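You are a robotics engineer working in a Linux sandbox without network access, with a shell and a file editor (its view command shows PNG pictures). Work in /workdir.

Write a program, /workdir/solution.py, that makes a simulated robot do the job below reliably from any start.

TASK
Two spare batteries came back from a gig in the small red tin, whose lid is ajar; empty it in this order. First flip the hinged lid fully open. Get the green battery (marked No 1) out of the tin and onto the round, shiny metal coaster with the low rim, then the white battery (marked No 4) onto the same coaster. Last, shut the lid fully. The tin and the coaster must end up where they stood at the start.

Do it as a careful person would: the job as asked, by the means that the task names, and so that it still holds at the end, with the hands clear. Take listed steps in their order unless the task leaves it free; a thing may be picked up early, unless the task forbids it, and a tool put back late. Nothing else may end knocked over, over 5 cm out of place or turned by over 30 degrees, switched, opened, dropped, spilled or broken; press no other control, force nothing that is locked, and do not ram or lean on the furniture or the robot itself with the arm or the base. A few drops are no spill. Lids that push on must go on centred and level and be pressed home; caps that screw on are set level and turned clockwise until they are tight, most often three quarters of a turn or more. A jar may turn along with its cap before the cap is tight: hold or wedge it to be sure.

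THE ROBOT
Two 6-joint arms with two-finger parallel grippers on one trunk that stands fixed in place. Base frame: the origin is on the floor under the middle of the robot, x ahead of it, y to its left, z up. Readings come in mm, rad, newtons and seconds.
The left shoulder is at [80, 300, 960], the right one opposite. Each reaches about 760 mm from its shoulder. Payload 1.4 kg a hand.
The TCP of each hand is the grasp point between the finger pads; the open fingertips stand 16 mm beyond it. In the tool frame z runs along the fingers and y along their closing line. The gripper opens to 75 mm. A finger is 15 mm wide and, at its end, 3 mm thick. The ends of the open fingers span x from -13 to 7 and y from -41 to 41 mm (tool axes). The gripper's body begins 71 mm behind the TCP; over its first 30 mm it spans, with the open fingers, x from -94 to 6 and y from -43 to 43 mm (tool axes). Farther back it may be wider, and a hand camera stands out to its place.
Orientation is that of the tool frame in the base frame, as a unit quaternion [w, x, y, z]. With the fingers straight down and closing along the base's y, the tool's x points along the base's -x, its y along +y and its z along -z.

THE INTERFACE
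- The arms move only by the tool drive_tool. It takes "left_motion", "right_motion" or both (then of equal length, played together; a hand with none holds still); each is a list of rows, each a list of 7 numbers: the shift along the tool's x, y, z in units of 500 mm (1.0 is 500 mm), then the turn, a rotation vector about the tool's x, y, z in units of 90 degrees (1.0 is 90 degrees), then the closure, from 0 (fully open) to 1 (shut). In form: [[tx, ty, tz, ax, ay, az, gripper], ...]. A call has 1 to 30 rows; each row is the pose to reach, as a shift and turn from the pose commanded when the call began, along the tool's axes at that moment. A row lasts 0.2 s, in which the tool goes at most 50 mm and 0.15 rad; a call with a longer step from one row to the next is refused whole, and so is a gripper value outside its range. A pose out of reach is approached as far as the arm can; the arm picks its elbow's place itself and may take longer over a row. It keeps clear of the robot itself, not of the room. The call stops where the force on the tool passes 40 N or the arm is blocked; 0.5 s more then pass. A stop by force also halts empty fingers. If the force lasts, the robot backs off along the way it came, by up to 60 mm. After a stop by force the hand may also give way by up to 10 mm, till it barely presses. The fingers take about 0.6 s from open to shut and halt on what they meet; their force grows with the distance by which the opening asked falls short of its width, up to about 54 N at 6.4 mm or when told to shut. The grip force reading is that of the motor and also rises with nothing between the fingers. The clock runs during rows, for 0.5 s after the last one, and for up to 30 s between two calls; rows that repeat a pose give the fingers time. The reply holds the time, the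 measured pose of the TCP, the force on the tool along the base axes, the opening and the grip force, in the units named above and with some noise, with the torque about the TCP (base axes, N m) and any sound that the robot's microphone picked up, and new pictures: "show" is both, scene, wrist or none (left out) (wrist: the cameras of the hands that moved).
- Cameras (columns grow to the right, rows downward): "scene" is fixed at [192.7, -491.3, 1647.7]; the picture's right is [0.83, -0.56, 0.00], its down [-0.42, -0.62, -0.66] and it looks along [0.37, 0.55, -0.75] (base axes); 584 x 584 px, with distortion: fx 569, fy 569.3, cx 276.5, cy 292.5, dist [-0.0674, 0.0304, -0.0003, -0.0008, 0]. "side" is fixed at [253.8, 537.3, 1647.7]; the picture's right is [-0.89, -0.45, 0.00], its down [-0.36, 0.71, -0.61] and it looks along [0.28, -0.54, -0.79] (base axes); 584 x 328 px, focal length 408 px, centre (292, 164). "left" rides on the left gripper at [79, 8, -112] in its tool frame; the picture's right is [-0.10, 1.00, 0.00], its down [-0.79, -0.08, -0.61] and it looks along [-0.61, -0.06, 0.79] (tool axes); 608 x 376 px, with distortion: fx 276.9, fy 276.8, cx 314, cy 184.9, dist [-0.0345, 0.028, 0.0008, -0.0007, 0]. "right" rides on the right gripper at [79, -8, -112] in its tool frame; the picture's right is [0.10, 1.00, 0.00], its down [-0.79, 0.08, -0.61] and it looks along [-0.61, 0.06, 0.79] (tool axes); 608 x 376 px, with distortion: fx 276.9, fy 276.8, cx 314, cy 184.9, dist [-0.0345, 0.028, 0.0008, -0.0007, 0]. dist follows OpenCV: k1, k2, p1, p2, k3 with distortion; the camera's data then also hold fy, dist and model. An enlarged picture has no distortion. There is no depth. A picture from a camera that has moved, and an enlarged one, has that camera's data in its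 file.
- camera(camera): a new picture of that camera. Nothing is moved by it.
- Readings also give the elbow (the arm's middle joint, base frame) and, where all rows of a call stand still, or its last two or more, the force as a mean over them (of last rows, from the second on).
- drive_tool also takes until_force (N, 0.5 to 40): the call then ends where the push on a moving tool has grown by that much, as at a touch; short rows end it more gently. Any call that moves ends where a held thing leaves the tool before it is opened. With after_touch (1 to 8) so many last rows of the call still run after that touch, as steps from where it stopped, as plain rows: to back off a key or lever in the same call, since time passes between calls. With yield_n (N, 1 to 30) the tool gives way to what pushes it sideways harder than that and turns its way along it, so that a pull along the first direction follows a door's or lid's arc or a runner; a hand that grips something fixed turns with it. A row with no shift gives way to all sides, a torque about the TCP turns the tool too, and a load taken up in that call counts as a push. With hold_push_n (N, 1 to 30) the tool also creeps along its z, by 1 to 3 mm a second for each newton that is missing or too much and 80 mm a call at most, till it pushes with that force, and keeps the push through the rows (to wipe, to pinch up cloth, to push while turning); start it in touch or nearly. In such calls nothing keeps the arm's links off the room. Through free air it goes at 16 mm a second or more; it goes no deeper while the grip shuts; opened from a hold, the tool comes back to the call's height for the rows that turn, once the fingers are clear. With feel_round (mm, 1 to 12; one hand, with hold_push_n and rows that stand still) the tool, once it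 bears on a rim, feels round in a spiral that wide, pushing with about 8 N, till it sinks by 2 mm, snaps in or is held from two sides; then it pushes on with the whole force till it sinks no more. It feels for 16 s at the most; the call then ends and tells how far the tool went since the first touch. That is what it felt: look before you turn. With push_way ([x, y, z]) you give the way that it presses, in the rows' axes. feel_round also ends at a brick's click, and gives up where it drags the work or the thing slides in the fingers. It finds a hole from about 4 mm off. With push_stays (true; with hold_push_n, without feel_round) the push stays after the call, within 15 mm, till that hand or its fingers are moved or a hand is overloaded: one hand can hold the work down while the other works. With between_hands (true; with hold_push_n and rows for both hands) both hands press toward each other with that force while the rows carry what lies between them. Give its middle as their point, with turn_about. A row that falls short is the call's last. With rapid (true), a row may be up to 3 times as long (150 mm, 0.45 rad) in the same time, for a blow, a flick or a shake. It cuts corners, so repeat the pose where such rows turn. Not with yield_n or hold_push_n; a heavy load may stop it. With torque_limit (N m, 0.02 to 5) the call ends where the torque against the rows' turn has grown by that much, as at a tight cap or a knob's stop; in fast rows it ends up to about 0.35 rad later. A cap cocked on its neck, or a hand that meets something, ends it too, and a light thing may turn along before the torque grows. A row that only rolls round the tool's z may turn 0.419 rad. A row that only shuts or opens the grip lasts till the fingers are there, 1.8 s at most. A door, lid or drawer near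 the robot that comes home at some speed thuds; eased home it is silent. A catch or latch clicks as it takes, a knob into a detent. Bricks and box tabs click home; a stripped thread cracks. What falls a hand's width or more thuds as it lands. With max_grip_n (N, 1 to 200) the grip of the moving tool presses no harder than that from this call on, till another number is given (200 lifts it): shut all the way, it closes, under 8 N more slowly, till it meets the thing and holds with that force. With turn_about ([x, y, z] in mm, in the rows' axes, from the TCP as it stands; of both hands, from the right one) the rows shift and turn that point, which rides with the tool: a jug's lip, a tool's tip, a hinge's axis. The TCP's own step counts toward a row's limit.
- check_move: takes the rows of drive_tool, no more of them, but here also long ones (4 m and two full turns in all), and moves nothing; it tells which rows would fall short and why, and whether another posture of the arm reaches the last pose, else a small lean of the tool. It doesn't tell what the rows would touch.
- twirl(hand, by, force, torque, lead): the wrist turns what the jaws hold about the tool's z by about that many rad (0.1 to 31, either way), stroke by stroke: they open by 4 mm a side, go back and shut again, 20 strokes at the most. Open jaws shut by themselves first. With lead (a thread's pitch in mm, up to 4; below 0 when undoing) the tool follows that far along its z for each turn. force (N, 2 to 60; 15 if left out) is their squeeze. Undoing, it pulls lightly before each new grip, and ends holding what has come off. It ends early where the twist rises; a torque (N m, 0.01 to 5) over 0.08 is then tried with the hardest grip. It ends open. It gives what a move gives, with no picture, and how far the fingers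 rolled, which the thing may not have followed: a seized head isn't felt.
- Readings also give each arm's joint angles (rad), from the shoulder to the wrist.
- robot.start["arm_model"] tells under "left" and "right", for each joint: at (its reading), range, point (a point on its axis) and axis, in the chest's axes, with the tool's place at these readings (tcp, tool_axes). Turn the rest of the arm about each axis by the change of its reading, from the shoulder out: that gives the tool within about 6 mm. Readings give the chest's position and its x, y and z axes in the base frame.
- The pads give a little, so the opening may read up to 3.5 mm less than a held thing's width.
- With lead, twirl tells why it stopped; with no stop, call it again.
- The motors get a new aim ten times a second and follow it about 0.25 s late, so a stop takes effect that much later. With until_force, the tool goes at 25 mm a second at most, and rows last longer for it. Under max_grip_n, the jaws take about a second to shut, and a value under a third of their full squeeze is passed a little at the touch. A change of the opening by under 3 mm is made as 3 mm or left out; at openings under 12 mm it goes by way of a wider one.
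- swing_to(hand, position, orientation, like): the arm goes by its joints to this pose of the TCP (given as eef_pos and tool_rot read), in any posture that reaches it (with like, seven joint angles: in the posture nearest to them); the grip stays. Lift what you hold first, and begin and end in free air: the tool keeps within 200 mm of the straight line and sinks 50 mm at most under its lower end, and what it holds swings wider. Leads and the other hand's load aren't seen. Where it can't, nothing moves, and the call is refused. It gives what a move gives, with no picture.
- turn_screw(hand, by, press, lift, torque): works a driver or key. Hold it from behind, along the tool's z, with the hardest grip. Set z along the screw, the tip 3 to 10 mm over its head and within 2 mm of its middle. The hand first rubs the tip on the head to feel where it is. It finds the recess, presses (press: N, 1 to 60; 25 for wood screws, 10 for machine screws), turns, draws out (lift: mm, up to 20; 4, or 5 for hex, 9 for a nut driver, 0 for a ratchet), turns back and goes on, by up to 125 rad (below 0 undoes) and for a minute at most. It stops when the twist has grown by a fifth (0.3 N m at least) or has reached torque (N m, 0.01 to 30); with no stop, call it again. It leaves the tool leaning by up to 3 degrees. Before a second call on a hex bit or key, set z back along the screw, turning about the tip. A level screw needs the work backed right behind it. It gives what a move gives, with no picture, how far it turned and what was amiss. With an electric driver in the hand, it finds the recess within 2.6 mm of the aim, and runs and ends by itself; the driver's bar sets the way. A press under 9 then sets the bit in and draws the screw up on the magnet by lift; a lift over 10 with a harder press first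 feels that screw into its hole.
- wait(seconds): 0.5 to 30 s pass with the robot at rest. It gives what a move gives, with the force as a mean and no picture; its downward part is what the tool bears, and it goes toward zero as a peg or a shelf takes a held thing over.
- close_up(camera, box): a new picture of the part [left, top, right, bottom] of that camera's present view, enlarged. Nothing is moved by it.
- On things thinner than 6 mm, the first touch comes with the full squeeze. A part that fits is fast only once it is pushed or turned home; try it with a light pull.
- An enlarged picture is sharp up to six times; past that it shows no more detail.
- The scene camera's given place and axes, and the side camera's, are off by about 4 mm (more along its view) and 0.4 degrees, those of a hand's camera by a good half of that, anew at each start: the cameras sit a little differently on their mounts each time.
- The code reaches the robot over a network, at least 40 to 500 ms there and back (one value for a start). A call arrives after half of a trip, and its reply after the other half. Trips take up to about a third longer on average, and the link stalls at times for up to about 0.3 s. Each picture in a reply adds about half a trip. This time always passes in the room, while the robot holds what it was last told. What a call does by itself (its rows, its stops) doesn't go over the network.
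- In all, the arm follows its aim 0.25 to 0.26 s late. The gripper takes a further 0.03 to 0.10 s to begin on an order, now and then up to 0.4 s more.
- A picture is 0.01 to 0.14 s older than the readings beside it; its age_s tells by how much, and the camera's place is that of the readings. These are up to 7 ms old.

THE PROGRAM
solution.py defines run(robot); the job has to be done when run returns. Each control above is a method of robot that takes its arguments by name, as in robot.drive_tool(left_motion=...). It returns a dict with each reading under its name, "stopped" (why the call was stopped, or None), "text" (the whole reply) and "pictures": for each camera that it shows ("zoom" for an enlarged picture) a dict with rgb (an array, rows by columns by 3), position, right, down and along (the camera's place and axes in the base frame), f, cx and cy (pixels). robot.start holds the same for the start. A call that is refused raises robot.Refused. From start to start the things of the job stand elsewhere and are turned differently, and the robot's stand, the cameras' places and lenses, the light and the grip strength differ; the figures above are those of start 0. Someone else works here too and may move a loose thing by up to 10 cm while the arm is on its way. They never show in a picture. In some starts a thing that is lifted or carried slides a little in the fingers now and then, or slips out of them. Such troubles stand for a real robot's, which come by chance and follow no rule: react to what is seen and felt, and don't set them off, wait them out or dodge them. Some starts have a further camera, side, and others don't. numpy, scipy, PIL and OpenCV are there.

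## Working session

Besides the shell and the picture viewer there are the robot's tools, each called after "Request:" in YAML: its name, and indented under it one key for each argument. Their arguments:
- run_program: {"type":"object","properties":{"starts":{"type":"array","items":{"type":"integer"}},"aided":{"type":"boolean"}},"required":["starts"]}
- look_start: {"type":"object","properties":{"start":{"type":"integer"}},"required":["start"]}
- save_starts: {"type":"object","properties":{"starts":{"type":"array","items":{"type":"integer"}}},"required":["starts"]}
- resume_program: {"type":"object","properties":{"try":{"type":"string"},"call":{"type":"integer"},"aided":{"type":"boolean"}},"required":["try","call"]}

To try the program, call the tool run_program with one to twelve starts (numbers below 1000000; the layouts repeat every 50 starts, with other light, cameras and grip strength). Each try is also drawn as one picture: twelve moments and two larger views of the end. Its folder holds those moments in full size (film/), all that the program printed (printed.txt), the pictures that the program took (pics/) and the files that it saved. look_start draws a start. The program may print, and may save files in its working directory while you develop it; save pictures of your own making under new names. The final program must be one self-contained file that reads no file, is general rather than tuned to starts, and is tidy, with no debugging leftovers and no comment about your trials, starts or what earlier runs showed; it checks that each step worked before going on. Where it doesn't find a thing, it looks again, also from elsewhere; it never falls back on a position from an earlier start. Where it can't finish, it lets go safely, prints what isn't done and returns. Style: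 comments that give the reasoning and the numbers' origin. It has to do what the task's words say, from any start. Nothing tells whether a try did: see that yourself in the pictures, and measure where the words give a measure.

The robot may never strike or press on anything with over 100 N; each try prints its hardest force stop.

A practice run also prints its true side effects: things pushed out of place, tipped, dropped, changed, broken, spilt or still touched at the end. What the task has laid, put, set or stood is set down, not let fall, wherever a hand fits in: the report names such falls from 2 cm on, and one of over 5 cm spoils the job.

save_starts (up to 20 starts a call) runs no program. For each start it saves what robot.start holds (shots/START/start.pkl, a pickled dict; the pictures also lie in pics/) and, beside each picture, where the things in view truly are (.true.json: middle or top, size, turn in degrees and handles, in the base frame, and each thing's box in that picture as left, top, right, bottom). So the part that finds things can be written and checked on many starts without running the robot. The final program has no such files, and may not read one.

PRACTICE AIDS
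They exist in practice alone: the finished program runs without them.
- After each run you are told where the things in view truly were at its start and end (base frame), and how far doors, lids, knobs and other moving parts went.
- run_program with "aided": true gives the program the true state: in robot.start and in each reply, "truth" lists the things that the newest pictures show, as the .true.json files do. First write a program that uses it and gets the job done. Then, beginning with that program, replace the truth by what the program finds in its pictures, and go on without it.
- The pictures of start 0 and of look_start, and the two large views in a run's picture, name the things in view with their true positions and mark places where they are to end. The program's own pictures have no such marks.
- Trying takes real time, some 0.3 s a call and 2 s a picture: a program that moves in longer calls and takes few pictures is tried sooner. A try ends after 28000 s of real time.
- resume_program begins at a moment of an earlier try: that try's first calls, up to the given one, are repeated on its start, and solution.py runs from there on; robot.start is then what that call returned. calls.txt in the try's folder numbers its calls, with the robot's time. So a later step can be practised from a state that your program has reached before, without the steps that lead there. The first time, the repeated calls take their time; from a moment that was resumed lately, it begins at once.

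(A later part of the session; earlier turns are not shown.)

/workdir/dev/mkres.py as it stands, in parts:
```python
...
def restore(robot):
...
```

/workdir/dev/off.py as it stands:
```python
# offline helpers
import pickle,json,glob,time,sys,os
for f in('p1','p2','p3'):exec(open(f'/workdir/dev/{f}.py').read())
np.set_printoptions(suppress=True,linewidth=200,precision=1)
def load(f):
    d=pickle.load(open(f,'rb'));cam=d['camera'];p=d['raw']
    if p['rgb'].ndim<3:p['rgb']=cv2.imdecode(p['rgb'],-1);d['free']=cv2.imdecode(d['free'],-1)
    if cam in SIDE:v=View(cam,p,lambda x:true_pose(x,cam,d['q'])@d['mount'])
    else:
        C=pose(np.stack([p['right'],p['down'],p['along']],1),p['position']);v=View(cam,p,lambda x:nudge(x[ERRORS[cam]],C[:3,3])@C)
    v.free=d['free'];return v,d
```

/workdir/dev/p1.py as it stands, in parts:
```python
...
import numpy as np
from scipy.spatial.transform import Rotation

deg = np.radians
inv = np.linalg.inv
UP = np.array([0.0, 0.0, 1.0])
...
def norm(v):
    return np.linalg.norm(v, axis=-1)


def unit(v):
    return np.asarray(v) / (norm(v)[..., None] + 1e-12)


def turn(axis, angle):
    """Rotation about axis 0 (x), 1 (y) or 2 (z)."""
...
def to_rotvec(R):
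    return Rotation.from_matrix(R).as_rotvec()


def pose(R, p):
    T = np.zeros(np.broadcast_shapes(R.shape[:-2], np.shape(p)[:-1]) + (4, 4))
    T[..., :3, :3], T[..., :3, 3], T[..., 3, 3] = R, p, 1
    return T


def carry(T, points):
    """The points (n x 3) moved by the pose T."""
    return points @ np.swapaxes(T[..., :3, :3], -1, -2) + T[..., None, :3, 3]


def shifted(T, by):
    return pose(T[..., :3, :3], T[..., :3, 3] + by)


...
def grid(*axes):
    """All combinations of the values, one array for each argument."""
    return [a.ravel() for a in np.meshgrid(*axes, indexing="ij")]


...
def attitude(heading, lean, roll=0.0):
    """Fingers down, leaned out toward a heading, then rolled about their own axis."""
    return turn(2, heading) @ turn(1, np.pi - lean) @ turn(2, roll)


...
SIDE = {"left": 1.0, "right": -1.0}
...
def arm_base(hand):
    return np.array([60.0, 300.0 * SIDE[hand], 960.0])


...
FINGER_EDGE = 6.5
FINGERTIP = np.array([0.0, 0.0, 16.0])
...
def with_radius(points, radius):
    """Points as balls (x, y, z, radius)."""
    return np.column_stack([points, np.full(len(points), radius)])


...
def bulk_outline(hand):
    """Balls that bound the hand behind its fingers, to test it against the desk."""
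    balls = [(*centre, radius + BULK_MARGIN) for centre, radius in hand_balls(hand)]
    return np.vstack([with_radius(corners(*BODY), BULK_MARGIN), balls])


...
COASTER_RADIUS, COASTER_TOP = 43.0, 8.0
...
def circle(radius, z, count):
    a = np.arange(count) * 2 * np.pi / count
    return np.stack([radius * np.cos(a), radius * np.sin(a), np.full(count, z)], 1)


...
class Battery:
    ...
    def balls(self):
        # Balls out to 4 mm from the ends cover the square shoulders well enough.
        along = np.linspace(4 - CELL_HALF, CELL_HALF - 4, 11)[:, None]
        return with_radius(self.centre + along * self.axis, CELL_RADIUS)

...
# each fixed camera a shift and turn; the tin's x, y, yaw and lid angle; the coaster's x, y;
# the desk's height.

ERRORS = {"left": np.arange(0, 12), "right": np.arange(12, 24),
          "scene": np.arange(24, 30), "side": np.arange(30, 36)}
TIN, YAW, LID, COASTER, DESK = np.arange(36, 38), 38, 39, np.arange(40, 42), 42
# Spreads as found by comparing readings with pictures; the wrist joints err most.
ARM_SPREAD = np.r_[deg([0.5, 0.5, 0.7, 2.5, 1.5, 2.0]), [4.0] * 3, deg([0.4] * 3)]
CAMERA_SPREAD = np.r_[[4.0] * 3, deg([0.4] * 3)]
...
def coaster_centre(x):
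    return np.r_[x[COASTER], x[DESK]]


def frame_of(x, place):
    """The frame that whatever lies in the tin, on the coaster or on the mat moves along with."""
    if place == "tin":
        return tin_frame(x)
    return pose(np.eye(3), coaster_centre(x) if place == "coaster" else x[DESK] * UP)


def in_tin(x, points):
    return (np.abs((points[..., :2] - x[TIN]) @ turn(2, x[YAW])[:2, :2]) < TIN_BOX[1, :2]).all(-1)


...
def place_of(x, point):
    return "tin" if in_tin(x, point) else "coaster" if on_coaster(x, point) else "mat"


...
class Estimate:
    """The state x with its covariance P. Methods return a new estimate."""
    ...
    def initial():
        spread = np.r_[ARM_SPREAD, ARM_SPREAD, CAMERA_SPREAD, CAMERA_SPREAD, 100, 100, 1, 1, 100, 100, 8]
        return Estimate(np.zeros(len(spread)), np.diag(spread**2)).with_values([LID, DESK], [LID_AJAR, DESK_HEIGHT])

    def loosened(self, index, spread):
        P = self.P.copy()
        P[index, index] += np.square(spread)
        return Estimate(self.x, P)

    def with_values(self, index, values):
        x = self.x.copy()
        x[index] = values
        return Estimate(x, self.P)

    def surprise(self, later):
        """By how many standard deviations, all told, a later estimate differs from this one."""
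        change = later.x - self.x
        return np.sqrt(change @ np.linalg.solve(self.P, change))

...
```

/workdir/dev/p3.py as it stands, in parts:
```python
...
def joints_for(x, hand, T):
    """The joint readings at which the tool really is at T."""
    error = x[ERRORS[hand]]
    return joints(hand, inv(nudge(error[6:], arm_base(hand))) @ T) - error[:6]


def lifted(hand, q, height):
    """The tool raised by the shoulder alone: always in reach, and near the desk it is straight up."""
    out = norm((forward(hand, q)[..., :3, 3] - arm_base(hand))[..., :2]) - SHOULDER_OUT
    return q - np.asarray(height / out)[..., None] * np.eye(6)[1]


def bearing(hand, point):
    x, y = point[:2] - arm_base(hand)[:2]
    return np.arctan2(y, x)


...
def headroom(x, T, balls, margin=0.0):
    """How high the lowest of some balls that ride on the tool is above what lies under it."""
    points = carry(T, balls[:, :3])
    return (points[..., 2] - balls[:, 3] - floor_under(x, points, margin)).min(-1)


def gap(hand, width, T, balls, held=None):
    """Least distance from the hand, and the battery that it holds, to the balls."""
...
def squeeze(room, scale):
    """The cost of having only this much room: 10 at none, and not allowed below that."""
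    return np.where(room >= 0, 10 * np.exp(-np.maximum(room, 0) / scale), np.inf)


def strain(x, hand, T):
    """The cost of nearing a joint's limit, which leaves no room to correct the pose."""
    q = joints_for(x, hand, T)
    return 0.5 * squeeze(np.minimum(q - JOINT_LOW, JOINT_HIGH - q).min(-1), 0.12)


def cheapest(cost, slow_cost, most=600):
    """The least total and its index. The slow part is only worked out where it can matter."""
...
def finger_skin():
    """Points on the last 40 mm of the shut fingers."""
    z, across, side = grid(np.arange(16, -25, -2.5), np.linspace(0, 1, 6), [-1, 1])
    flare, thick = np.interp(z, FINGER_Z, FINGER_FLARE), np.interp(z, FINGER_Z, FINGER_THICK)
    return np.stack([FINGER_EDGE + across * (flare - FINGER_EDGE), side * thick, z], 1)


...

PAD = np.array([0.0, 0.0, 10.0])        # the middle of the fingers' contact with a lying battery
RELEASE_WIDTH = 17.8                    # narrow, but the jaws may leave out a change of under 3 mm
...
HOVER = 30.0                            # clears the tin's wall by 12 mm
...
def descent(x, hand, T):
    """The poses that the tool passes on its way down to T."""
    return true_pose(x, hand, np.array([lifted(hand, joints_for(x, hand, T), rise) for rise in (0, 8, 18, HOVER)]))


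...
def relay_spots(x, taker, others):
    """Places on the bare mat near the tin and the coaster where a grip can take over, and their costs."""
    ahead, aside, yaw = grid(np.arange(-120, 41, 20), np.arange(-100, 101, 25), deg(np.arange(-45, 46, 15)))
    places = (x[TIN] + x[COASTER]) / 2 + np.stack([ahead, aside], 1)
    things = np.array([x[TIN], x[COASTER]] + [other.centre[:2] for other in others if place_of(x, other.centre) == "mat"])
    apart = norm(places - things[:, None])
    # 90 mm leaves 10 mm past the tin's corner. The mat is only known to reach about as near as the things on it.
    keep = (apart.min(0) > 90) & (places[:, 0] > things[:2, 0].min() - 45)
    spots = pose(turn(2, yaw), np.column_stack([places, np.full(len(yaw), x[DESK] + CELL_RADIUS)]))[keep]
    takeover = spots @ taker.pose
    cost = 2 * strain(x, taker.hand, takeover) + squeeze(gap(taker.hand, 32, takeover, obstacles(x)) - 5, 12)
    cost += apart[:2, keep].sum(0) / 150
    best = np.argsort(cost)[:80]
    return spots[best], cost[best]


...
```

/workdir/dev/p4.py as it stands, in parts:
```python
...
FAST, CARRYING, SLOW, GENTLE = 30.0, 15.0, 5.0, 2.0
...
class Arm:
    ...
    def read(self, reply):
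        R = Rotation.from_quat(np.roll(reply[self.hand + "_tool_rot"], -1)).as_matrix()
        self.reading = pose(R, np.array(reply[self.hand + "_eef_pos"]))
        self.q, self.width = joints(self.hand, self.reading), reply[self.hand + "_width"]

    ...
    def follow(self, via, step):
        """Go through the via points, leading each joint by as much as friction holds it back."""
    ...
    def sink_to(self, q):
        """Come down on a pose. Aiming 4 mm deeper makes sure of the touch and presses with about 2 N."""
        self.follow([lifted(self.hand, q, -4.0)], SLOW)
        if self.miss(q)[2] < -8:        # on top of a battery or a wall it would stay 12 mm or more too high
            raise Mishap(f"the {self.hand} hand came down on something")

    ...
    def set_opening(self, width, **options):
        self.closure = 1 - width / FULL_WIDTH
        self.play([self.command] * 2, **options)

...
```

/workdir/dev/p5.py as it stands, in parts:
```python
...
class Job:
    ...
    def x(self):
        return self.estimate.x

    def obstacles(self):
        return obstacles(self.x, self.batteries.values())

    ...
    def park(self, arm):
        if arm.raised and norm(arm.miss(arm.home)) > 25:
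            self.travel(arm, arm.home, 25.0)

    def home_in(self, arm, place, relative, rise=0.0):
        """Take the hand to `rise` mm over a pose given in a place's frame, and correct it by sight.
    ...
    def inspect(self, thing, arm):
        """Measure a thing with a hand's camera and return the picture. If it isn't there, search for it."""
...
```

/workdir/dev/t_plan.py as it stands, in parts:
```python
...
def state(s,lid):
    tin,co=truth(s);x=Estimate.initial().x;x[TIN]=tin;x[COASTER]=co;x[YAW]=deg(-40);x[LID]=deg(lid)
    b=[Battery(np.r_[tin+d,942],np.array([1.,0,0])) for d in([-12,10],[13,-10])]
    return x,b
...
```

```bash
cd /workdir/dev; cat > e11.py <<'EOF'
def run(robot):
    job,arm,robot=restore(robot)
    def tell(tag):
        robot.camera(camera='scene')
        print(tag,job.x[COASTER],[t['centre'] for t in robot.truth if 'coaster' in t['name']],arm.reading[:3,3])
    job.inspect('coaster',arm)
    c=coaster_centre(job.x);back=np.array([526.5,-19.4,c[2]])-c;u=unit(back)
    best=None
    for hd,lean,roll in itertools.product(range(-40,41,10),range(0,50,5),range(-90,91,5)):
        R=attitude(bearing(arm.hand,c)+deg(hd),deg(lean),deg(roll))
        if abs(R[:,1]@u)>0.08 or abs(R[2,1])>0.02:continue
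        T=pose(R,c-43*u-R@[FINGER_EDGE,0,16])
        P=np.array([T,shifted(T,back+8*u)])
        cost=strain(job.x,arm.hand,P).max()+squeeze(headroom(job.x,P,bulk_outline(arm.hand)).min(),4)+lean/20+squeeze(gap(arm.hand,55,P,job.obstacles()).min(),3)
        if best is None or cost<best[0]:best=cost,T,(hd,lean,roll)
    print(best[0],best[2]);T=best[1]
    arm.set_opening(55.0,max_grip_n=10)
    q=job.home_in(arm,'coaster',inv(frame_of(job.x,'coaster'))@T,HOVER)
    arm.sink_to(q)
    tell('down')
    arm.follow([joints_for(job.x,arm.hand,shifted(T,k*(back+8*u))) for k in (.25,.5,.75,1)],SLOW)
    tell('dragged')
    arm.follow([joints_for(job.x,arm.hand,shifted(T,back-4*u))],SLOW)
    arm.follow([lifted(arm.hand,arm.q,40.)],SLOW)
    tell('up')
    job.park(arm)
EOF
python3 mkres.py 033_start67 v32 e11.py
```

```text
(no output)
```

Request:
resume_program:
  try: "033_start67"
  call: 73
  aided: true

```text
start 67: the program crashed; ended at 204 s after 24 calls; force stops 0; side effects: pick tin is still touched; cell is still touched; pick tin lid is still touched; picture: runs/036_start67/film.png
truly, at the start (base frame, mm): pick tin lid middle [521.0, 101.0, 971.0], turned to 29.6 degrees (shut 0.0, open 115.0); rechargeable battery middle [508.0, 110.0, 942.0], turned -90.0 degrees; metal coaster middle [522.0, -20.0, 937.0], turned 70.0 degrees; rechargeable battery middle [533.0, 90.0, 942.0], turned -90.0 degrees; desk up key middle [382.0, -546.0, 887.0], slid to -0.0 (shut 0.0, open 2.0); desk down key middle [382.0, -572.0, 887.0], slid to -0.0 (shut 0.0, open 2.0); clear key middle [520.0, 369.0, 946.0], slid to -0.0 (shut 0.0, open 2.0); keypad full stop key middle [520.0, 388.0, 946.0], slid to -0.0 (shut 0.0, open 2.0); keypad zero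 key middle [520.0, 416.0, 946.0], slid to -0.0 (shut 0.0, open 2.0); right arrow key middle [520.0, 449.0, 946.0], slid to -0.0 (shut 0.0, open 2.0); down arrow key middle [520.0, 468.0, 946.0], slid to -0.0 (shut 0.0, open 2.0); keypad enter key middle [540.0, 369.0, 947.0], slid to -0.0 (shut 0.0, open 2.0); keypad three key middle [540.0, 388.0, 947.0], slid to -0.0 (shut 0.0, open 2.0); keypad two key middle [540.0, 406.0, 947.0], slid to -0.0 (shut 0.0, open 2.0); left arrow key middle [520.0, 486.0, 946.0], slid to -0.0 (shut 0.0, open 2.0); keypad one key middle [540.0, 425.0, 947.0], slid to -0.0 (shut 0.0, open 2.0)
truly, at the end (base frame, mm): pick tin lid middle [550.0, 160.0, 985.0], turned to 115.0 degrees (shut 0.0, open 115.0); rechargeable battery middle [504.0, 120.0, 944.0], turned -97.0 degrees; metal coaster middle [610.0, 10.0, 937.0], turned 72.0 degrees; rechargeable battery middle [548.0, 117.0, 944.0], turned 87.0 degrees; pick tin middle [537.0, 112.0, 945.0], turned -15.0 degrees; desk mat middle [582.0, 113.0, 932.0], turned -90.0 degrees; desk up key middle [382.0, -546.0, 887.0], slid to -0.0 (shut 0.0, open 2.0); desk middle [773.0, 84.0, 889.0], slid to 0.1 (shut 0.0, open 170.0); desk down key middle [382.0, -572.0, 887.0], slid to -0.0 (shut 0.0, open 2.0); keypad enter key middle [540.0, 369.0, 947.0], slid to -0.0 (shut 0.0, open 2.0); keypad equals key middle [561.0, 369.0, 948.0], slid to -0.0 (shut 0.0, open 2.0); keypad plus key middle [582.0, 369.0, 950.0], slid to -0.0 (shut 0.0, open 2.0); sit key middle [382.0, -598.0, 887.0], slid to -0.0 (shut 0.0, open 2.0); keypad minus key middle [603.0, 369.0, 951.0], slid to -0.0 (shut 0.0, open 2.0); calculator key middle [619.0, 369.0, 952.0], slid to -0.0 (shut 0.0, open 2.0);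 tablet middle [789.0, 109.0, 1091.0], turned -90.0 degrees
truly, parts that move: pick tin lid turns from 0 (shut) to 115 (open) degrees: 29.6 at the start, 29.6 to 115 on the way, 115 at the end; desk up key slides from 0 (shut) to 2 (open) mm: -0 at the start, -0 to -0 on the way, -0 at the end; desk down key slides from 0 (shut) to 2 (open) mm: -0 at the start, -0 to -0 on the way, -0 at the end; clear key slides from 0 (shut) to 2 (open) mm: -0 at the start, -0 to -0 on the way, -0 at the end; keypad full stop key slides from 0 (shut) to 2 (open) mm: -0 at the start, -0 to -0 on the way, -0 at the end; keypad zero key slides from 0 (shut) to 2 (open) mm: -0 at the start, -0 to -0 on the way, -0 at the end; right arrow key slides from 0 (shut) to 2 (open) mm: -0 at the start, -0 to -0 on the way, -0 at the end; down arrow key slides from 0 (shut) to 2 (open) mm: -0 at the start, -0 to -0 on the way, -0 at the end
inf (-40, 0, -90)
Traceback (most recent call last):
  File "solution.py", line 1705, in run
    arm.sink_to(q)
    ~~~~~~~~~~~^^^
  File "solution.py", line 1217, in sink_to
    raise Mishap(f"the {self.hand} hand came down on something")
<run_path>.Mishap: the left hand came down on something
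```

```bash
cd /workdir/dev; cat > /tmp/t.py <<'EOF'
exec(open('/workdir/dev/off.py').read())
v,d=load('../runs/033_start67/v32.pkl');x=d['x']
c=coaster_centre(x);back=np.array([526.5,-19.4,c[2]])-c;u=unit(back)
for hand in SIDE:
  for w in (30,45,55):
    hd,lean,roll=grid(deg(np.arange(-60,61,5)),deg(np.arange(0,55,5)),deg(np.arange(-90,91,5)))
    R=attitude(bearing(hand,c)+hd,lean,roll)
    k=(abs(R[:,:,1]@u)<0.08)&(abs(R[:,2,1])<0.06);R=R[k]
    T=pose(R,c-46*u-R@[FINGER_EDGE,0,16]);P=np.array([T,shifted(T,back+8*u)])
    a,b,g=strain(x,hand,P).max(0),headroom(x,P[0],bulk_outline(hand)),gap(hand,w,P,obstacles(x)).min(0)
    cost=a+squeeze(b,4)+squeeze(g,3)+lean[k]*2;i=cost.argmin()
    print(hand,w,cost[i],np.degrees([hd[k][i],lean[k][i],roll[k][i]]),a[i],b[i],g[i],np.isfinite(a).sum())
EOF
python3 /tmp/t.py
```

```text
left 30 inf [-60.   0.  70.] inf 74.0 36.97536885341008 0
left 45 inf [-60.   0.  70.] inf 74.0 29.85036885341008 0
left 55 inf [-60.   0.  70.] inf 74.0 25.10036885341008 0
right 30 inf [-60.   0. -50.] inf 74.0 37.06541393162589 0
right 45 inf [-60.   0. -50.] inf 74.0 29.990003241428546 0
right 55 inf [-60.   0. -50.] inf 74.0 25.288237568077633 0
```

```bash
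cd /workdir/dev; cat > /tmp/hook.py <<'EOF'
def plan_hook(x,hand,back):
    c=coaster_centre(x);u=unit(back)
    hd,lean,roll,ext=grid(deg(np.arange(-60,61,10)),deg(np.arange(0,70,5)),deg(np.arange(-100,101,10)),[48,52,56,60])
    R=attitude(bearing(hand,c)+hd,lean,roll)
    T=pose(R,c-ext[:,None]*u-R@FINGERTIP)
    k=np.isfinite(strain(x,hand,T));T=T[k];ext=ext[k];lean=lean[k]
    skin=with_radius(finger_skin(),0.)
    low=carry(T,skin[:,:3])[...,2].min(1)-x[DESK];T=shifted(T,-low[:,None]*UP)
    P=np.array([T,shifted(T,back+4*u)])
    cost=strain(x,hand,P).max(0)+squeeze(headroom(x,T,bulk_outline(hand)),4)+squeeze(gap(hand,0,P,obstacles(x)).min(0),3)+lean*2+np.where(headroom(x,T,skin,3.0)<-0.1,np.inf,0)
    i=cost.argmin();return cost[i],T[i],ext[i],np.degrees(lean[i])
EOF
cat > /tmp/t.py <<'EOF'
exec(open('/workdir/dev/off.py').read());exec(open('/tmp/hook.py').read())
v,d=load('../runs/033_start67/v32.pkl');x=d['x']
back=np.r_[np.array([526.5,-19.4])-x[COASTER],0]
for hand in SIDE:print(hand,plan_hook(x,hand,back))
EOF
python3 /tmp/t.py
```

```text
left (np.float64(2.9580746289054005), array([[ -0.6,  -0.3,   0.8, 659.3],
       [ -0.6,   0.8,  -0.1,  32.3],
       [ -0.6,  -0.5,  -0.6, 948.3],
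       [  0. ,   0. ,   0. ,   1. ]]), np.int64(60), np.float64(50.0))
right (np.float64(2.778738254468741), array([[  0.7,  -0.5,   0.5, 663.5],
       [ -0.7,  -0.4,   0.6,  21.4],
       [ -0.1,  -0.8,  -0.6, 946.2],
       [  0. ,   0. ,   0. ,   1. ]]), np.int64(60), np.float64(50.0))
```

```bash
cd /workdir/dev; cat /tmp/hook.py > e11.py; cat >> e11.py <<'EOF'
def run(robot):
    job,arm,robot=restore(robot)
    for k in range(4):
        try:job.inspect('coaster',arm)
        except Mishap as m:print(m);job.inspect('coaster',arm)
        back=np.r_[np.array([526.5,-19.4])-job.x[COASTER],0];print('left to go',back)
        if norm(back)<15:break
        u=unit(back);back=u*min(norm(back),35)
        cost,T,ext,lean=plan_hook(job.x,arm.hand,back);print(cost,ext,lean)
        if not np.isfinite(cost):break
        arm.set_opening(0.0,max_grip_n=10)
        q=job.home_in(arm,'coaster',inv(frame_of(job.x,'coaster'))@T,HOVER)
        arm.follow([q],SLOW)
        arm.follow([joints_for(job.x,arm.hand,shifted(T,k*(back+4*u))) for k in (.5,1)],SLOW)
        arm.follow([lifted(arm.hand,arm.q,40.)],SLOW)
        job.estimate=job.estimate.with_values(COASTER,job.x[COASTER]+back[:2]).loosened(COASTER,[12,12])
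    job.park(arm)
EOF
python3 mkres.py 033_start67 v32 e11.py
```

```text
(no output)
```

Request:
resume_program:
  try: "033_start67"
  call: 73
  aided: true

```text
start 67: the program ran to its end; ended at 260 s after 49 calls; force stops 0; side effects: none; picture: runs/037_start67/film.png
truly, at the start (base frame, mm): pick tin lid middle [521.0, 101.0, 971.0], turned to 29.6 degrees (shut 0.0, open 115.0); rechargeable battery middle [508.0, 110.0, 942.0], turned -90.0 degrees; metal coaster middle [522.0, -20.0, 937.0], turned 70.0 degrees; rechargeable battery middle [533.0, 90.0, 942.0], turned -90.0 degrees; desk up key middle [382.0, -546.0, 887.0], slid to -0.0 (shut 0.0, open 2.0); desk down key middle [382.0, -572.0, 887.0], slid to -0.0 (shut 0.0, open 2.0); clear key middle [520.0, 369.0, 946.0], slid to -0.0 (shut 0.0, open 2.0); keypad full stop key middle [520.0, 388.0, 946.0], slid to -0.0 (shut 0.0, open 2.0); keypad zero key middle [520.0, 416.0, 946.0], slid to -0.0 (shut 0.0, open 2.0); right arrow key middle [520.0, 449.0, 946.0], slid to -0.0 (shut 0.0, open 2.0); down arrow key middle [520.0, 468.0, 946.0], slid to -0.0 (shut 0.0, open 2.0); keypad enter key middle [540.0, 369.0, 947.0], slid to -0.0 (shut 0.0, open 2.0); keypad three key middle [540.0, 388.0, 947.0], slid to -0.0 (shut 0.0, open 2.0); keypad two key middle [540.0, 406.0, 947.0], slid to -0.0 (shut 0.0, open 2.0); left arrow key middle [520.0, 486.0, 946.0], slid to -0.0 (shut 0.0, open 2.0); keypad one key middle [540.0, 425.0, 947.0], slid to -0.0 (shut 0.0, open 2.0)
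truly, at the end (base frame, mm): pick tin lid middle [550.0, 135.0, 987.0], turned to 113.6 degrees (shut 0.0, open 115.0); rechargeable battery middle [507.0, 112.0, 942.0], turned -92.0 degrees; metal coaster middle [533.0, -19.0, 937.0], turned 79.0 degrees; rechargeable battery middle [533.0, 89.0, 942.0], turned -90.0 degrees; clear key middle [520.0, 369.0, 946.0], slid to -0.0 (shut 0.0, open 2.0); keypad full stop key middle [520.0, 388.0, 946.0], slid to -0.0 (shut 0.0, open 2.0); keypad enter key middle [540.0, 369.0, 947.0], slid to -0.0 (shut 0.0, open 2.0); keypad three key middle [540.0, 388.0, 947.0], slid to -0.0 (shut 0.0, open 2.0); keypad zero key middle [520.0, 416.0, 946.0], slid to -0.0 (shut 0.0, open 2.0); keypad equals key middle [561.0, 369.0, 948.0], slid to -0.0 (shut 0.0, open 2.0); keypad two key middle [540.0, 406.0, 947.0], slid to -0.0 (shut 0.0, open 2.0); keypad six key middle [561.0, 388.0, 948.0], slid to -0.0 (shut 0.0, open 2.0); keypad plus key middle [582.0, 369.0, 950.0], slid to -0.0 (shut 0.0, open 2.0); keypad one key middle [540.0, 425.0, 947.0], slid to -0.0 (shut 0.0, open 2.0); keypad five key middle [561.0, 406.0, 948.0], slid to -0.0 (shut 0.0, open 2.0); right arrow key middle [520.0, 449.0, 946.0], slid to -0.0 (shut 0.0, open 2.0)
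truly, parts that move: pick tin lid turns from 0 (shut) to 115 (open) degrees: 29.6 at the start, 29.6 to 113.6 on the way, 113.6 at the end; desk up key slides from 0 (shut) to 2 (open) mm: -0 at the start, -0 to -0 on the way, -0 at the end; desk down key slides from 0 (shut) to 2 (open) mm: -0 at the start, -0 to -0 on the way, -0 at the end; clear key slides from 0 (shut) to 2 (open) mm: -0 at the start, -0 to -0 on the way, -0 at the end; keypad full stop key slides from 0 (shut) to 2 (open) mm: -0 at the start, -0 to -0 on the way, -0 at the end; keypad zero key slides from 0 (shut) to 2 (open) mm: -0 at the start, -0 to -0 on the way, -0 at the end; right arrow key slides from 0 (shut) to 2 (open) mm: -0 at the start, -0 to -0 on the way, -0 at the end; down arrow key slides from 0 (shut) to 2 (open) mm: -0 at the start, -0 to -0 on the way, -0 at the end
left to go [-88.2 -30.5   0. ]
2.9857758402472214 60 50.0
left to go [-67.9 -21.8   0. ]
2.6382830482695354 60 50.0
left to go [-47.6 -16.3   0. ]
1.8399948783731404 60 45.0
left to go [-27.8  -9.    0. ]
1.674534547289851 56 45.0
```

```bash
cd /workdir/dev; sed -n '/^def tin_parts/,/^def greenness/p' p2.py; cat t_carry.py
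```

```text
def tin_parts(x):
    tin = tin_frame(x)
    return [(tin, TIN_BOX)] + [(tin @ lid_frame(x[LID]), box) for box in LID_BOXES]


def shows_tin(view, x, uv):
    return np.any([hits_box(*part, *view.rays(x, uv)) for part in tin_parts(x)], axis=0)


def find_edges(view, uv, normals, reach, strength):
    """For each point the strongest edge within reach px along its normal, and how strong."""
    steps = np.arange(-reach - 1, reach + 1.1, 0.5)
    across = uv[:, None] + steps[:, None] * normals[:, None]
    tangents = normals[:, None, ::-1] * [1, -1]
    score = strength(sum(sample(view.rgb, across + k * tangents) for k in (-2, 0, 2)) / 3)
    steps, rows = steps[1:-1], np.arange(len(uv))
    best = np.clip((score * np.exp(-0.5 * (steps / (0.8 * reach))**2)).argmax(1), 1, len(steps) - 2)
    before, peak, after = (score[rows, best + k] for k in (-1, 0, 1))
    between = np.clip(0.5 * (before - after) / np.minimum(before - 2 * peak + after, -1e-6), -1, 1)
    return uv + (steps[best] + 0.5 * between)[:, None] * normals, peak


def fit_outline(view, prior, x, active, outline, stages):
    """Pull a model's outline onto the picture's edges, searching less widely at each stage.

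    outline(x) gives a function for the visible points' pixels and their outward normals.
    Returns the new estimate and its quality: the share of the points that lie on a clear edge.
    """
    for reach, strength in stages:
        pixels, normals = outline(x)
        if len(normals) < 25:
            return prior, 0.0
        found, peak = find_edges(view, pixels(x), normals, reach, strength)

        def misfit(state):
            return ((pixels(state) - found) * normals).sum(1)

        # Points of one edge share their error, so each counts as 2 px though it is sharper.
        fitted = prior.updated(misfit, x, active, 2.0, np.minimum(peak, 1), reach)
        x = fitted.x
    return fitted, float(np.mean((np.abs(misfit(x)) < 1.3) & (peak > 0.3)))


def colour_step(profile):
    return norm(profile[:, :-2] - profile[:, 2:]) / 8


def end_of_red(profile):
    """For a wide search: the tin's light and dark faces are equally red, so only its outline counts."""
    red = redness(profile)
    return np.maximum(7.5 * (red[:, :-2] - red[:, 2:]) + 0.05 * colour_step(profile), 0)


def drop_in_red(profile):
    """For the last pixels: linear in the colours, so blur doesn't shift it. Glare has its colour step."""
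    return np.maximum((profile[:, :-2] - profile[:, 2:]) @ [1, -2, 1], 0) / 8 + 0.15 * colour_step(profile)


TIN_EDGES = [box_edges(box, 3.0) for box in (TIN_BOX, *LID_BOXES)]
TIN_MIDDLE = np.array([[0.0, 0, 25]])


def tin_outline(view, x):
    """The points on the tin's edges that have tin on one side and background on the other."""
    def pixels(state, slide=0.0):
        return view.project(state, np.vstack([carry(frame, points + slide * ways) for (frame, _), (points, ways)
                                              in zip(tin_parts(state), TIN_EDGES)]))

    uv = pixels(x)
    normals = unit(pixels(x, 0.5) - uv)[:, ::-1] * [1, -1]
    mm = view.scale(x, tin_frame(x)[:3, 3])
    ahead, behind = (shows_tin(view, x, uv + k * mm * normals) for k in (0.05, -0.05))
    normals[ahead] *= -1
    keep = (ahead != behind) & ~shows_tin(view, x, uv + 1.3 * mm * normals) & view.usable(uv)
    return (lambda state: pixels(state)[keep]), normals[keep]


def fit_tin(view, prior, yaws, lids):
    """Fit the tin, trying these yaws and lid angles first. Returns the estimate and its quality."""
    mm = view.scale(prior.x, tin_frame(prior.x)[:3, 3])
    shrink = max(1, round(1.2 * mm))
    # Glare can turn much of the lid white, so what is far brighter than the mat counts a little too.
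    glare = 0.55 * np.clip(2 * view.rgb[..., 0] / (np.median(view.rgb[..., 0]) + 5) - 3, 0, 1)
    red = ((np.maximum(redness(view.rgb), glare) - 0.4) * view.free)[::shrink, ::shrink].astype(np.float32)
    slack = round(45 * mm / shrink)          # 45 mm covers the arm's worst error at this range
    starts = []
    for yaw, lid in zip(*grid(yaws, lids)):
        guess = prior.with_values([YAW, LID], [yaw, lid])
        shape = np.zeros(red.shape, np.float32)
        for frame, box in tin_parts(guess.x):
            uv = np.clip(view.project(guess.x, carry(frame, corners(*box))) / shrink, -1e4, 1e4)
            cv2.fillConvexPoly(shape, cv2.convexHull(np.round(uv).astype(np.int32)), 1.0)
        _, score, _, at = cv2.minMaxLoc(cv2.matchTemplate(np.pad(red, slack), shape, cv2.TM_CCORR))
        starts.append((score, guess, (np.array(at) - slack) * shrink))

    def middle(state):
        return view.project(state, carry(tin_frame(state), TIN_MIDDLE))[0]

    active = [*ERRORS[view.camera], *TIN, YAW, LID, DESK]
    stages = [(max(3.0, k * mm), strength) for strength, reaches in
              ((end_of_red, (6, 6, 4, 3)), (drop_in_red, (3.5, 3.5, 2, 0, 0))) for k in reaches]
    best = prior, 0.0
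    for _, guess, shift in sorted(starts, key=lambda s: -s[0])[:5]:
        goal = middle(guess.x) + shift
        start = guess.updated(lambda state: middle(state) - goal, guess.x, active, mm)
        fit = fit_outline(view, guess, start.x, active, lambda x: tin_outline(view, x), stages)
        best = max(best, fit, key=lambda f: f[1])
        if best[1] > 0.93:
            break
    return best


def coaster_outline(view, x):
    """The visible points of the rim's upper outer edge."""
    def pixels(state, radius=COASTER_RADIUS):
        return view.project(state, coaster_centre(state) + circle(radius, COASTER_TOP, 90))

    uv = pixels(x)
    normals = unit(np.roll(uv, -1, 0) - np.roll(uv, 1, 0))[:, ::-1] * [1, -1]
    normals *= np.sign((normals * (uv - uv.mean(0))).sum(1))[:, None]
    keep = view.usable(uv) & ~shows_tin(view, x, uv)
    return (lambda state: pixels(state)[keep]), normals[keep]


def fit_coaster(view, prior):
    """Fit the coaster's rim near where it is expected. Returns the estimate and its quality."""
    x, active = prior.x, [*ERRORS[view.camera], *COASTER, DESK]
    mm = view.scale(x, coaster_centre(x))
    rim = circle(COASTER_RADIUS, COASTER_TOP, 60)

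    def pixels(state):
        return view.project(state, coaster_centre(state) + rim).ravel()

    # Slide the rim over the picture in the three ways that it is least sure of, by up to 4 sigma or 45 mm.
    expected, J = linearised(pixels, x, active)
    variances, ways = np.linalg.eigh(J @ prior.P @ J.T / len(rim))
    reaches = np.minimum(4 * np.sqrt(variances[-3:]) / mm + [0, 5, 5], [3, 45, 45]) // 1.5
    slides = np.stack(grid(*(1.5 * mm * np.arange(-n, n + 1) for n in reaches)), 1) @ ways[:, -3:].T
    uv = (expected + slides * np.sqrt(len(rim))).reshape(len(slides), -1, 2)
    normals = unit(np.roll(uv, -1, 1) - np.roll(uv, 1, 1))[..., ::-1] * [1, -1]
    du, dv = (sample(g, uv) for g in gradients(cv2.GaussianBlur(view.rgb, (0, 0), 0.3 * mm)))
    across = norm(du * normals[..., :1] + dv * normals[..., 1:]) * mm
    best = prior, 0.0
    stages = [(max(3.0, k * mm), colour_step) for k in (3, 2.5, 2, 1.5, 1, 1)]
    # The rim's inner edge and its foot are ellipses too, so the runners-up get a try.
    for k in np.argsort(-(np.tanh(across / 0.3) * view.usable(uv)).sum(1))[:4]:
        start = prior.updated(lambda state: pixels(state) - uv[k].ravel(), x, active, 3 * mm)
        fit = fit_outline(view, prior, start.x, active, lambda state: coaster_outline(view, state), stages)
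        best = max(best, fit, key=lambda f: f[1])
        if best[1] > 0.93:
            break
    return best


def greenness(rgb):
__name__='x';exec(open('t_plan.py').read())
def gname(g):
    k=GRIPS.index(g)%30;return g.hand[0],(15,25,35,43,50)[k//6],(-15,-8,0,9,15,21)[k%6]
def describe(x,b,oth,depth=0):
    t=time.time()
    g,tk=plan_carry(x,b,oth)
    if not g:return 'NONE',None
    pc,T,w=plan_pick(x,g,b,oth)
    rc,U=plan_release(x,g,*(coaster_spots(x,g,oth) if g is tk else relay_spots(x,tk,oth)),oth)
    if U is None:return 'NOREL',None
    nb=g.battery.moved(U);B=U@inv(g.pose)
    fall=nb.centre[2]-floor_under(x,nb.centre)-7;nb.centre[2]-=fall;nb.axis=unit(nb.axis*[1,1,0])
    nb.centre+=fall*np.tan(np.arcsin(B[2,1]))*unit(np.cross(UP,nb.axis))
    if not on_coaster(x,nb.centre) and depth<2:
        o2,nb2=describe(x,nb,oth,depth+1);return f'{"%s%d/%d"%gname(g)} p{pc:.0f} →'+o2,nb2
    o=f'{"%s%d/%d"%gname(g)} p{pc:.0f} r{rc:.1f} tw {np.degrees(np.arcsin(B[2,1])):.0f} sl {np.degrees(np.arcsin(-B[2,0])):.0f} fall {fall:.1f} R {norm(nb.centre[:2]-x[COASTER]):.0f}'
    so=norm((nb.centre-25*nb.axis)[:2]-x[COASTER])-43
    if so>2:nb.centre+=min(so+5,g.overlap)*nb.axis;o+=f'>{norm(nb.centre[:2]-x[COASTER]):.0f}'
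    return o+f' {time.time()-t:.1f}s',nb
if __name__=='x':
  for s in map(int,sys.argv[1:]) if sys.argv[1:] else range(50):
    x,(g,w)=state(s,114)
    o,ng=describe(x,g,[w]);o2=describe(x,w,[ng])[0] if ng else ''
    print(s,x[COASTER].round().astype(int),'|',o,'||',o2,flush=True)
```

```bash
cd /workdir/dev; python3 - <<'EOF'
s=open('p1.py').read()
s=s.replace('''# the desk's height.

ERRORS''','''# the desk's height; and how the tin and the coaster stood at the start.

ERRORS''')
s=s.replace('''TIN, YAW, LID, COASTER, DESK = np.arange(36, 38), 38, 39, np.arange(40, 42), 42
''','''TIN, YAW, LID, COASTER, DESK = np.arange(36, 38), 38, 39, np.arange(40, 42), 42
FIRST_TIN, FIRST_YAW, FIRST_COASTER = np.arange(43, 45), 45, np.arange(46, 48)
''')
s=s.replace('''def in_tin(x, points):''','''def way_back(x, thing):
    """From where the tin or the coaster stands to where it stood at the start."""
    return np.r_[x[FIRST_TIN] - x[TIN] if thing == "tin" else x[FIRST_COASTER] - x[COASTER], 0.0]


def in_tin(x, points):''')
s=s.replace('''CAMERA_SPREAD, CAMERA_SPREAD, 100, 100, 1, 1, 100, 100, 8]''','''CAMERA_SPREAD, CAMERA_SPREAD, 100, 100, 1, 1, 100, 100, 8, [1] * 5]''')
s=s.replace('''    def surprise(self, later):''','''    def with_first_places(self):
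        """Note where the things stand now. Being part of the state, the note gains from later corrections."""
        A, notes = np.eye(len(self.x)), [*FIRST_TIN, FIRST_YAW, *FIRST_COASTER]
        A[notes] = A[[*TIN, YAW, *COASTER]]
        return Estimate(A @ self.x, A @ self.P @ A.T).loosened(notes, 0.01)

    def surprise(self, later):''')
open('p1.py','w').write(s)

s=open('p3.py').read()
s=s.replace('''PAD = np.array([0.0, 0.0, 10.0])''','''def plan_shove(x, hand, thing, batteries):
    """The cost and poses for sliding the coaster or the shut tin toward its first place with the shut fingers.

    The poses are: behind the thing, touching it, and at the end of the push. Pushed at one point
    the thing veers off in time, so a push is 40 mm at the most. It may go aslant, round the other thing.
    """
    rim = with_radius(coaster_centre(x) + np.vstack([circle(COASTER_RADIUS, z, 72) for z in (4, COASTER_TOP)]), 0.0)
    own, other = (obstacles(x), rim) if thing == "tin" else (rim, obstacles(x))
    riding = np.vstack([own] + [cell.balls() for cell in batteries if place_of(x, cell.centre) == thing])
    other = np.vstack([other] + [cell.balls() for cell in batteries if place_of(x, cell.centre) != thing])
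    centre, back = frame_of(x, thing)[:3, 3], way_back(x, thing)
    # By the usual model of sliding friction, such a push 0.7 mm off the tin's middle turns it by a degree.
    aside = np.clip(40 * to_rotvec(turn(2, x[YAW] - x[FIRST_YAW]))[2], -12, 12) * (thing == "tin")
    heading, lean, roll = grid(deg(np.arange(-60, 61, 15)), deg(np.arange(0, 65, 8)), deg(np.arange(-100, 101, 20)))
    R = attitude(bearing(hand, centre) + heading, lean, roll)
    tips = (R @ FINGERTIP) * [1, 1, 0] + (R[:, 2] @ finger_skin().T).min(1)[:, None] * UP      # they slide on the mat

    def plan(slant):
        line = turn(2, np.arctan2(back[1], back[0]) + slant)
        way, length = line[:, 0], norm(back) * np.cos(slant) / np.ceil(norm(back) / 40)
        along, across, _ = ((own[:, :3] - centre) @ line - [0, aside, 0]).T
        spot, flanks = own[(np.abs(across) < 4) & (along < 0)], own[np.abs(across) > 14]
        T = pose(R, centre + line @ [-85, aside, 0] - tips)
        for _ in range(10):                     # close in till the fingers touch the spot
            T = shifted(T, gap(hand, 0, T, spot)[:, None] * way)
        path = np.array([shifted(T, by * way) for by in (-8, 0, length)])

        def slow_cost(i):
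            coming = gap(hand, 0, descent(x, hand, path[0, i]), riding).min(0)
            free = gap(hand, 0, path[:, i], other).min(0)
            touch = np.minimum(gap(hand, 0, T[i], flanks), gap(hand, 0, T[i], riding) + 3)
            return squeeze(coming - 2, 2) + squeeze(free - 2, 4) + 0.3 * squeeze(touch, 1)

        room = min(cdist(own[:, :2] + part * length * way[:2], other[:, :2]).min() - other[:, 3].max() for part in (0.5, 1))
        cost = (strain(x, hand, path).max(0) + squeeze(headroom(x, T, bulk_outline(hand)), 4)
                + 8 * slant**2 + squeeze(room - 3, 3))
        total, k = cheapest(cost, slow_cost)
        return total, path[:, k]

    return min(map(plan, deg([0, -25, 25, -50, 50])), key=lambda planned: planned[0])


PAD = np.array([0.0, 0.0, 10.0])''')
s=s.replace('''    things = np.array([x[TIN], x[COASTER]] + [other.centre[:2] for other in others if place_of(x, other.centre) == "mat"])
''','''    lying = [other.centre[:2] for other in others if place_of(x, other.centre) == "mat"]
    things = np.array([x[TIN], x[COASTER], x[FIRST_COASTER], *lying])
''')
s=s.replace("things[:2, 0].min() - 45","things[:3, 0].min() - 45")
open('p3.py','w').write(s)
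s=open('p1.py').read()
s=s.replace("from scipy.spatial.transform import Rotation","from scipy.spatial.distance import cdist\nfrom scipy.spatial.transform import Rotation")
open('p1.py','w').write(s)
EOF
cat t_plan.py | head -20
```

```text
import pickle,json,glob,time,sys
for f in('p1','p2','p3'):exec(open(f+'.py').read())
np.set_printoptions(suppress=True,linewidth=200,precision=1)
def truth(s):
    th=[t for f in glob.glob(f'../shots/{s}/pics/*.true.json') for t in json.load(open(f))['things']]
    return np.array([t for t in th if 'tin lid' in t['name']][0]['pivot'][:2])-[20.6,24.5],np.array([t for t in th if 'coaster' in t['name']][0]['centre'][:2])
def state(s,lid):
    tin,co=truth(s);x=Estimate.initial().x;x[TIN]=tin;x[COASTER]=co;x[YAW]=deg(-40);x[LID]=deg(lid)
    b=[Battery(np.r_[tin+d,942],np.array([1.,0,0])) for d in([-12,10],[13,-10])]
    return x,b
def att(h,T):
    z=T[:3,2];hd=np.arctan2(z[1],z[0]);ln=np.arccos(-z[2]);S=attitude(hd,ln).T@T[:3,:3]
    return np.degrees([hd-bearing(h,T[:3,3]),ln,np.arctan2(S[1,0],S[0,0])])
if __name__=='__main__':
  seen=set()
  for s in range(50):
    tin=tuple(truth(s)[0].round(-1))
    if tin in seen:continue
    seen.add(tin);print(s,tin)
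    for l0,l1 in((29.6,115),(115,0)):
```

```bash
cd /workdir/dev; cat > t_sh.py <<'EOF'
__name__='x';exec(open('t_plan.py').read())
thing=sys.argv[1];rng=np.random.default_rng(int(sys.argv[2]));ok=0;n=0
now,first=(TIN,FIRST_TIN) if thing=='tin' else (COASTER,FIRST_COASTER)
for s in range(50):
    x,b=state(s,114 if thing=='coaster' else 0);x[FIRST_TIN]=x[TIN];x[FIRST_COASTER]=x[COASTER];x[FIRST_YAW]=x[YAW]
    if thing=='tin':b=[]
    while True:
        a=rng.uniform(0,6.283);d=rng.uniform(40,100);x[now]=x[first]+d*np.array([np.cos(a),np.sin(a)])
        if cdist(obstacles(x)[:,:2],x[COASTER][None]).min()>55 and 440<x[now][0]<790:break
    o=f'{s} {x[first].round()} -> {x[now].round()} reach {min(norm(x[now]-arm_base(h)[:2]) for h in SIDE):.0f}:';t=time.time()
    for k in range(8):
        if norm(way_back(x,thing))<10:break
        c,p,h=min(((*plan_shove(x,h,thing,b),h) for h in SIDE),key=lambda r:r[0])
        if not np.isfinite(c):break
        x[now]+=(p[2]-p[1])[:2,3];o+=f' {h[0]}{c:.1f}'
    left=norm(way_back(x,thing));n+=1;ok+=left<10
    print(o,f'left {left:.0f}  {(time.time()-t)/(k+1):.1f}s',flush=True)
print(ok,n)
EOF
python3 t_sh.py coaster 1 > /tmp/o1 & python3 t_sh.py tin 1 > /tmp/o2; wait; cat /tmp/o1; tail -22 /tmp/o2
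```

```text
0 [734. -16.] -> [637. -23.] reach 640: r0.8 r0.9 r1.6 left 0  0.2s
1 [777. -55.] -> [752.   6.] reach 752: left 65  0.2s
2 [760.  -3.] -> [720. -16.] reach 719: r1.7 r3.2 left 0  0.2s
3 [745. -70.] -> [ 747. -142.] reach 704: r2.2 r2.9 left 0  0.1s
4 [488. -80.] -> [446.  -3.] reach 487: r0.7 r0.7 r0.7 left 0  1.0s
5 [575. -51.] -> [618.  -3.] reach 632: r4.7 l4.0 left 0  0.3s
6 [559. -34.] -> [559. -91.] reach 541: r0.7 r0.7 left 0  0.5s
7 [737. -31.] -> [639. -22.] reach 642: r0.8 r0.9 r1.3 left 0  0.3s
8 [565.   0.] -> [646. -20.] reach 650: r3.7 r4.0 r2.6 left 0  0.3s
9 [580. -15.] -> [525. -29.] reach 538: r0.8 l1.0 left 0  0.6s
10 [ 775. -147.] -> [ 728. -152.] reach 685: r0.9 r1.5 left 0  0.2s
11 [681. -46.] -> [ 619. -107.] reach 592: r0.8 r0.8 r0.8 left 0  0.3s
12 [752.  -3.] -> [680. -65.] reach 663: r0.8 r1.6 r2.6 left 0  0.2s
13 [703.  39.] -> [773.  57.] reach 753: left 72  0.1s
14 [448. -48.] -> [ 486. -108.] reach 467: r0.7 r0.7 left 0  0.6s
15 [567. -63.] -> [482. -69.] reach 481: r0.8 r1.0 r0.9 left 0  0.7s
16 [500.  16.] -> [464. -64.] reach 468: r0.7 l0.7 l0.7 left 0  0.9s
17 [522. -20.] -> [578. -92.] reach 558: r0.7 r0.7 r0.7 left 0  0.5s
18 [679. -73.] -> [ 728. -121.] reach 691: r4.2 r5.9 r8.8 r12.4 r5.9 left 7  0.2s
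19 [546. -39.] -> [540.   1.] reach 565: l0.9 r0.7 left 0  0.6s
20 [637. -72.] -> [ 586. -138.] reach 551: r0.8 r0.8 r0.8 left 0  0.4s
21 [ 780. -126.] -> [ 745. -148.] reach 702: r1.6 r1.9 left 0  0.2s
22 [465. -43.] -> [ 508. -125.] reach 481: r0.7 r0.7 r0.7 left 0  0.6s
23 [ 779. -122.] -> [ 750. -168.] reach 702: r1.5 r2.8 left 0  0.1s
24 [528. -96.] -> [ 534. -148.] reach 498: r0.7 r0.7 left 0  0.5s
25 [711. -79.] -> [ 732. -117.] reach 697: r3.1 r4.0 left 11  0.2s
26 [ 780. -130.] -> [738. -88.] reach 711: r2.6 r3.6 left 0  0.2s
27 [635. -40.] -> [617. -87.] reach 596: r0.8 r0.8 left 0  0.3s
28 [461. -78.] -> [ 513. -136.] reach 482: r0.7 r0.7 left 0  0.6s
29 [470. -39.] -> [492. -95.] reach 478: r0.7 r0.7 left 0  0.7s
30 [561.   6.] -> [511.  -8.] reach 537: r0.8 r0.8 left 0  0.7s
31 [469.  -3.] -> [524.  -4.] reach 550: r1.1 r0.9 left 0  0.5s
32 [ 682. -103.] -> [680. -59.] reach 665: r2.7 r4.3 r9.1 left 5  0.2s
33 [430. -64.] -> [470. -31.] reach 491: l0.8 l0.7 left 0  0.8s
34 [671. -91.] -> [659. -33.] reach 655: r3.7 r1.1 left 0  0.3s
35 [764.  -7.] -> [735.  62.] reach 716: left 75  0.2s
36 [489. -24.] -> [574. -39.] reach 576: r1.5 r1.2 r0.9 left 0  0.5s
37 [ 643. -111.] -> [ 665. -194.] reach 614: r0.8 r0.8 r0.7 left 0  0.3s
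38 [451. -35.] -> [512.  -3.] reach 541: r1.7 l1.0 left 0  0.6s
39 [562. -45.] -> [573.   2.] reach 594: l2.2 l1.2 left 0  0.5s
40 [703. -99.] -> [ 616. -102.] reach 590: r0.8 r0.9 r0.9 left 0  0.4s
41 [680.  24.] -> [632.  16.] reach 638: r0.8 r0.9 left 0  0.3s
42 [550. -33.] -> [613. -47.] reach 608: r2.3 r1.4 left 0  0.3s
43 [538. -74.] -> [598. -15.] reach 609: r5.9 r3.4 r2.0 left 0  0.3s
44 [734. -53.] -> [758.   6.] reach 758: left 64  0.1s
45 [ 676. -101.] -> [686. -11.] reach 690: r8.3 r9.2 r9.0 r11.6 left 38  0.2s
46 [760. -11.] -> [702. -69.] reach 683: r1.2 r1.7 r3.3 left 0  0.2s
47 [443. -38.] -> [ 446. -100.] reach 435: r0.7 r0.7 left 0  0.8s
48 [767.   9.] -> [727. -40.] reach 716: r2.6 r6.6 left 13  0.2s
49 [733. -85.] -> [789. -95.] reach 757: left 57  0.2s
42 50
29 [520. 100.] -> [485.  78.] reach 480: l0.6 l0.6 left 0  1.0s
30 [520. 150.] -> [476.  66.] reach 478: r0.7 l0.7 l0.7 left 0  1.1s
31 [470. 150.] -> [492. 112.] reach 471: r1.2 r1.1 left 0  1.0s
32 [570.  50.] -> [593.   6.] reach 609: r1.3 r1.2 left 0  0.5s
33 [520. 100.] -> [479. 142.] reach 447: l0.6 l0.6 left 0  1.1s
34 [570.  50.] -> [552.   3.] reach 575: r0.7 r0.7 left 0  0.8s
35 [620. 100.] -> [588. 125.] reach 557: l0.6 l0.6 left 0  0.7s
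36 [470. 100.] -> [465. 166.] reach 427: l1.7 l1.8 left 0  1.0s
37 [570.  50.] -> [632.  99.] reach 606: l1.4 l1.1 left 0  0.4s
38 [520. 100.] -> [459. 157.] reach 424: l0.6 l0.6 l0.6 left 0  1.0s
39 [520. 100.] -> [483.  46.] reach 493: r0.6 l0.7 left 0  1.1s
40 [570.  50.] -> [623.  -7.] reach 634: r2.8 r2.3 r2.0 left 0  0.5s
41 [570. 150.] -> [593.  94.] reach 571: l2.9 l2.9 l1.7 left 0  0.5s
42 [520. 100.] -> [471.  86.] reach 463: r1.0 r1.2 left 0  1.2s
43 [520.  50.] -> [575.  49.] reach 573: l2.6 l2.4 left 0  0.5s
44 [570. 100.] -> [568. 145.] reach 532: l1.7 l1.6 left 0  0.6s
45 [570.  50.] -> [566. 136.] reach 532: l1.7 l1.8 l1.9 left 0  0.5s
46 [620. 100.] -> [605.  55.] reach 597: l1.0 l0.9 left 0  0.4s
47 [520. 100.] -> [474. 146.] reach 442: l0.6 l0.6 left 0  1.0s
48 [620. 100.] -> [586.  43.] reach 586: l0.8 l0.9 left 0  0.6s
49 [620.   0.] -> [543. -46.] reach 546: r0.6 r0.7 r1.0 left 0  0.8s
49 50
```

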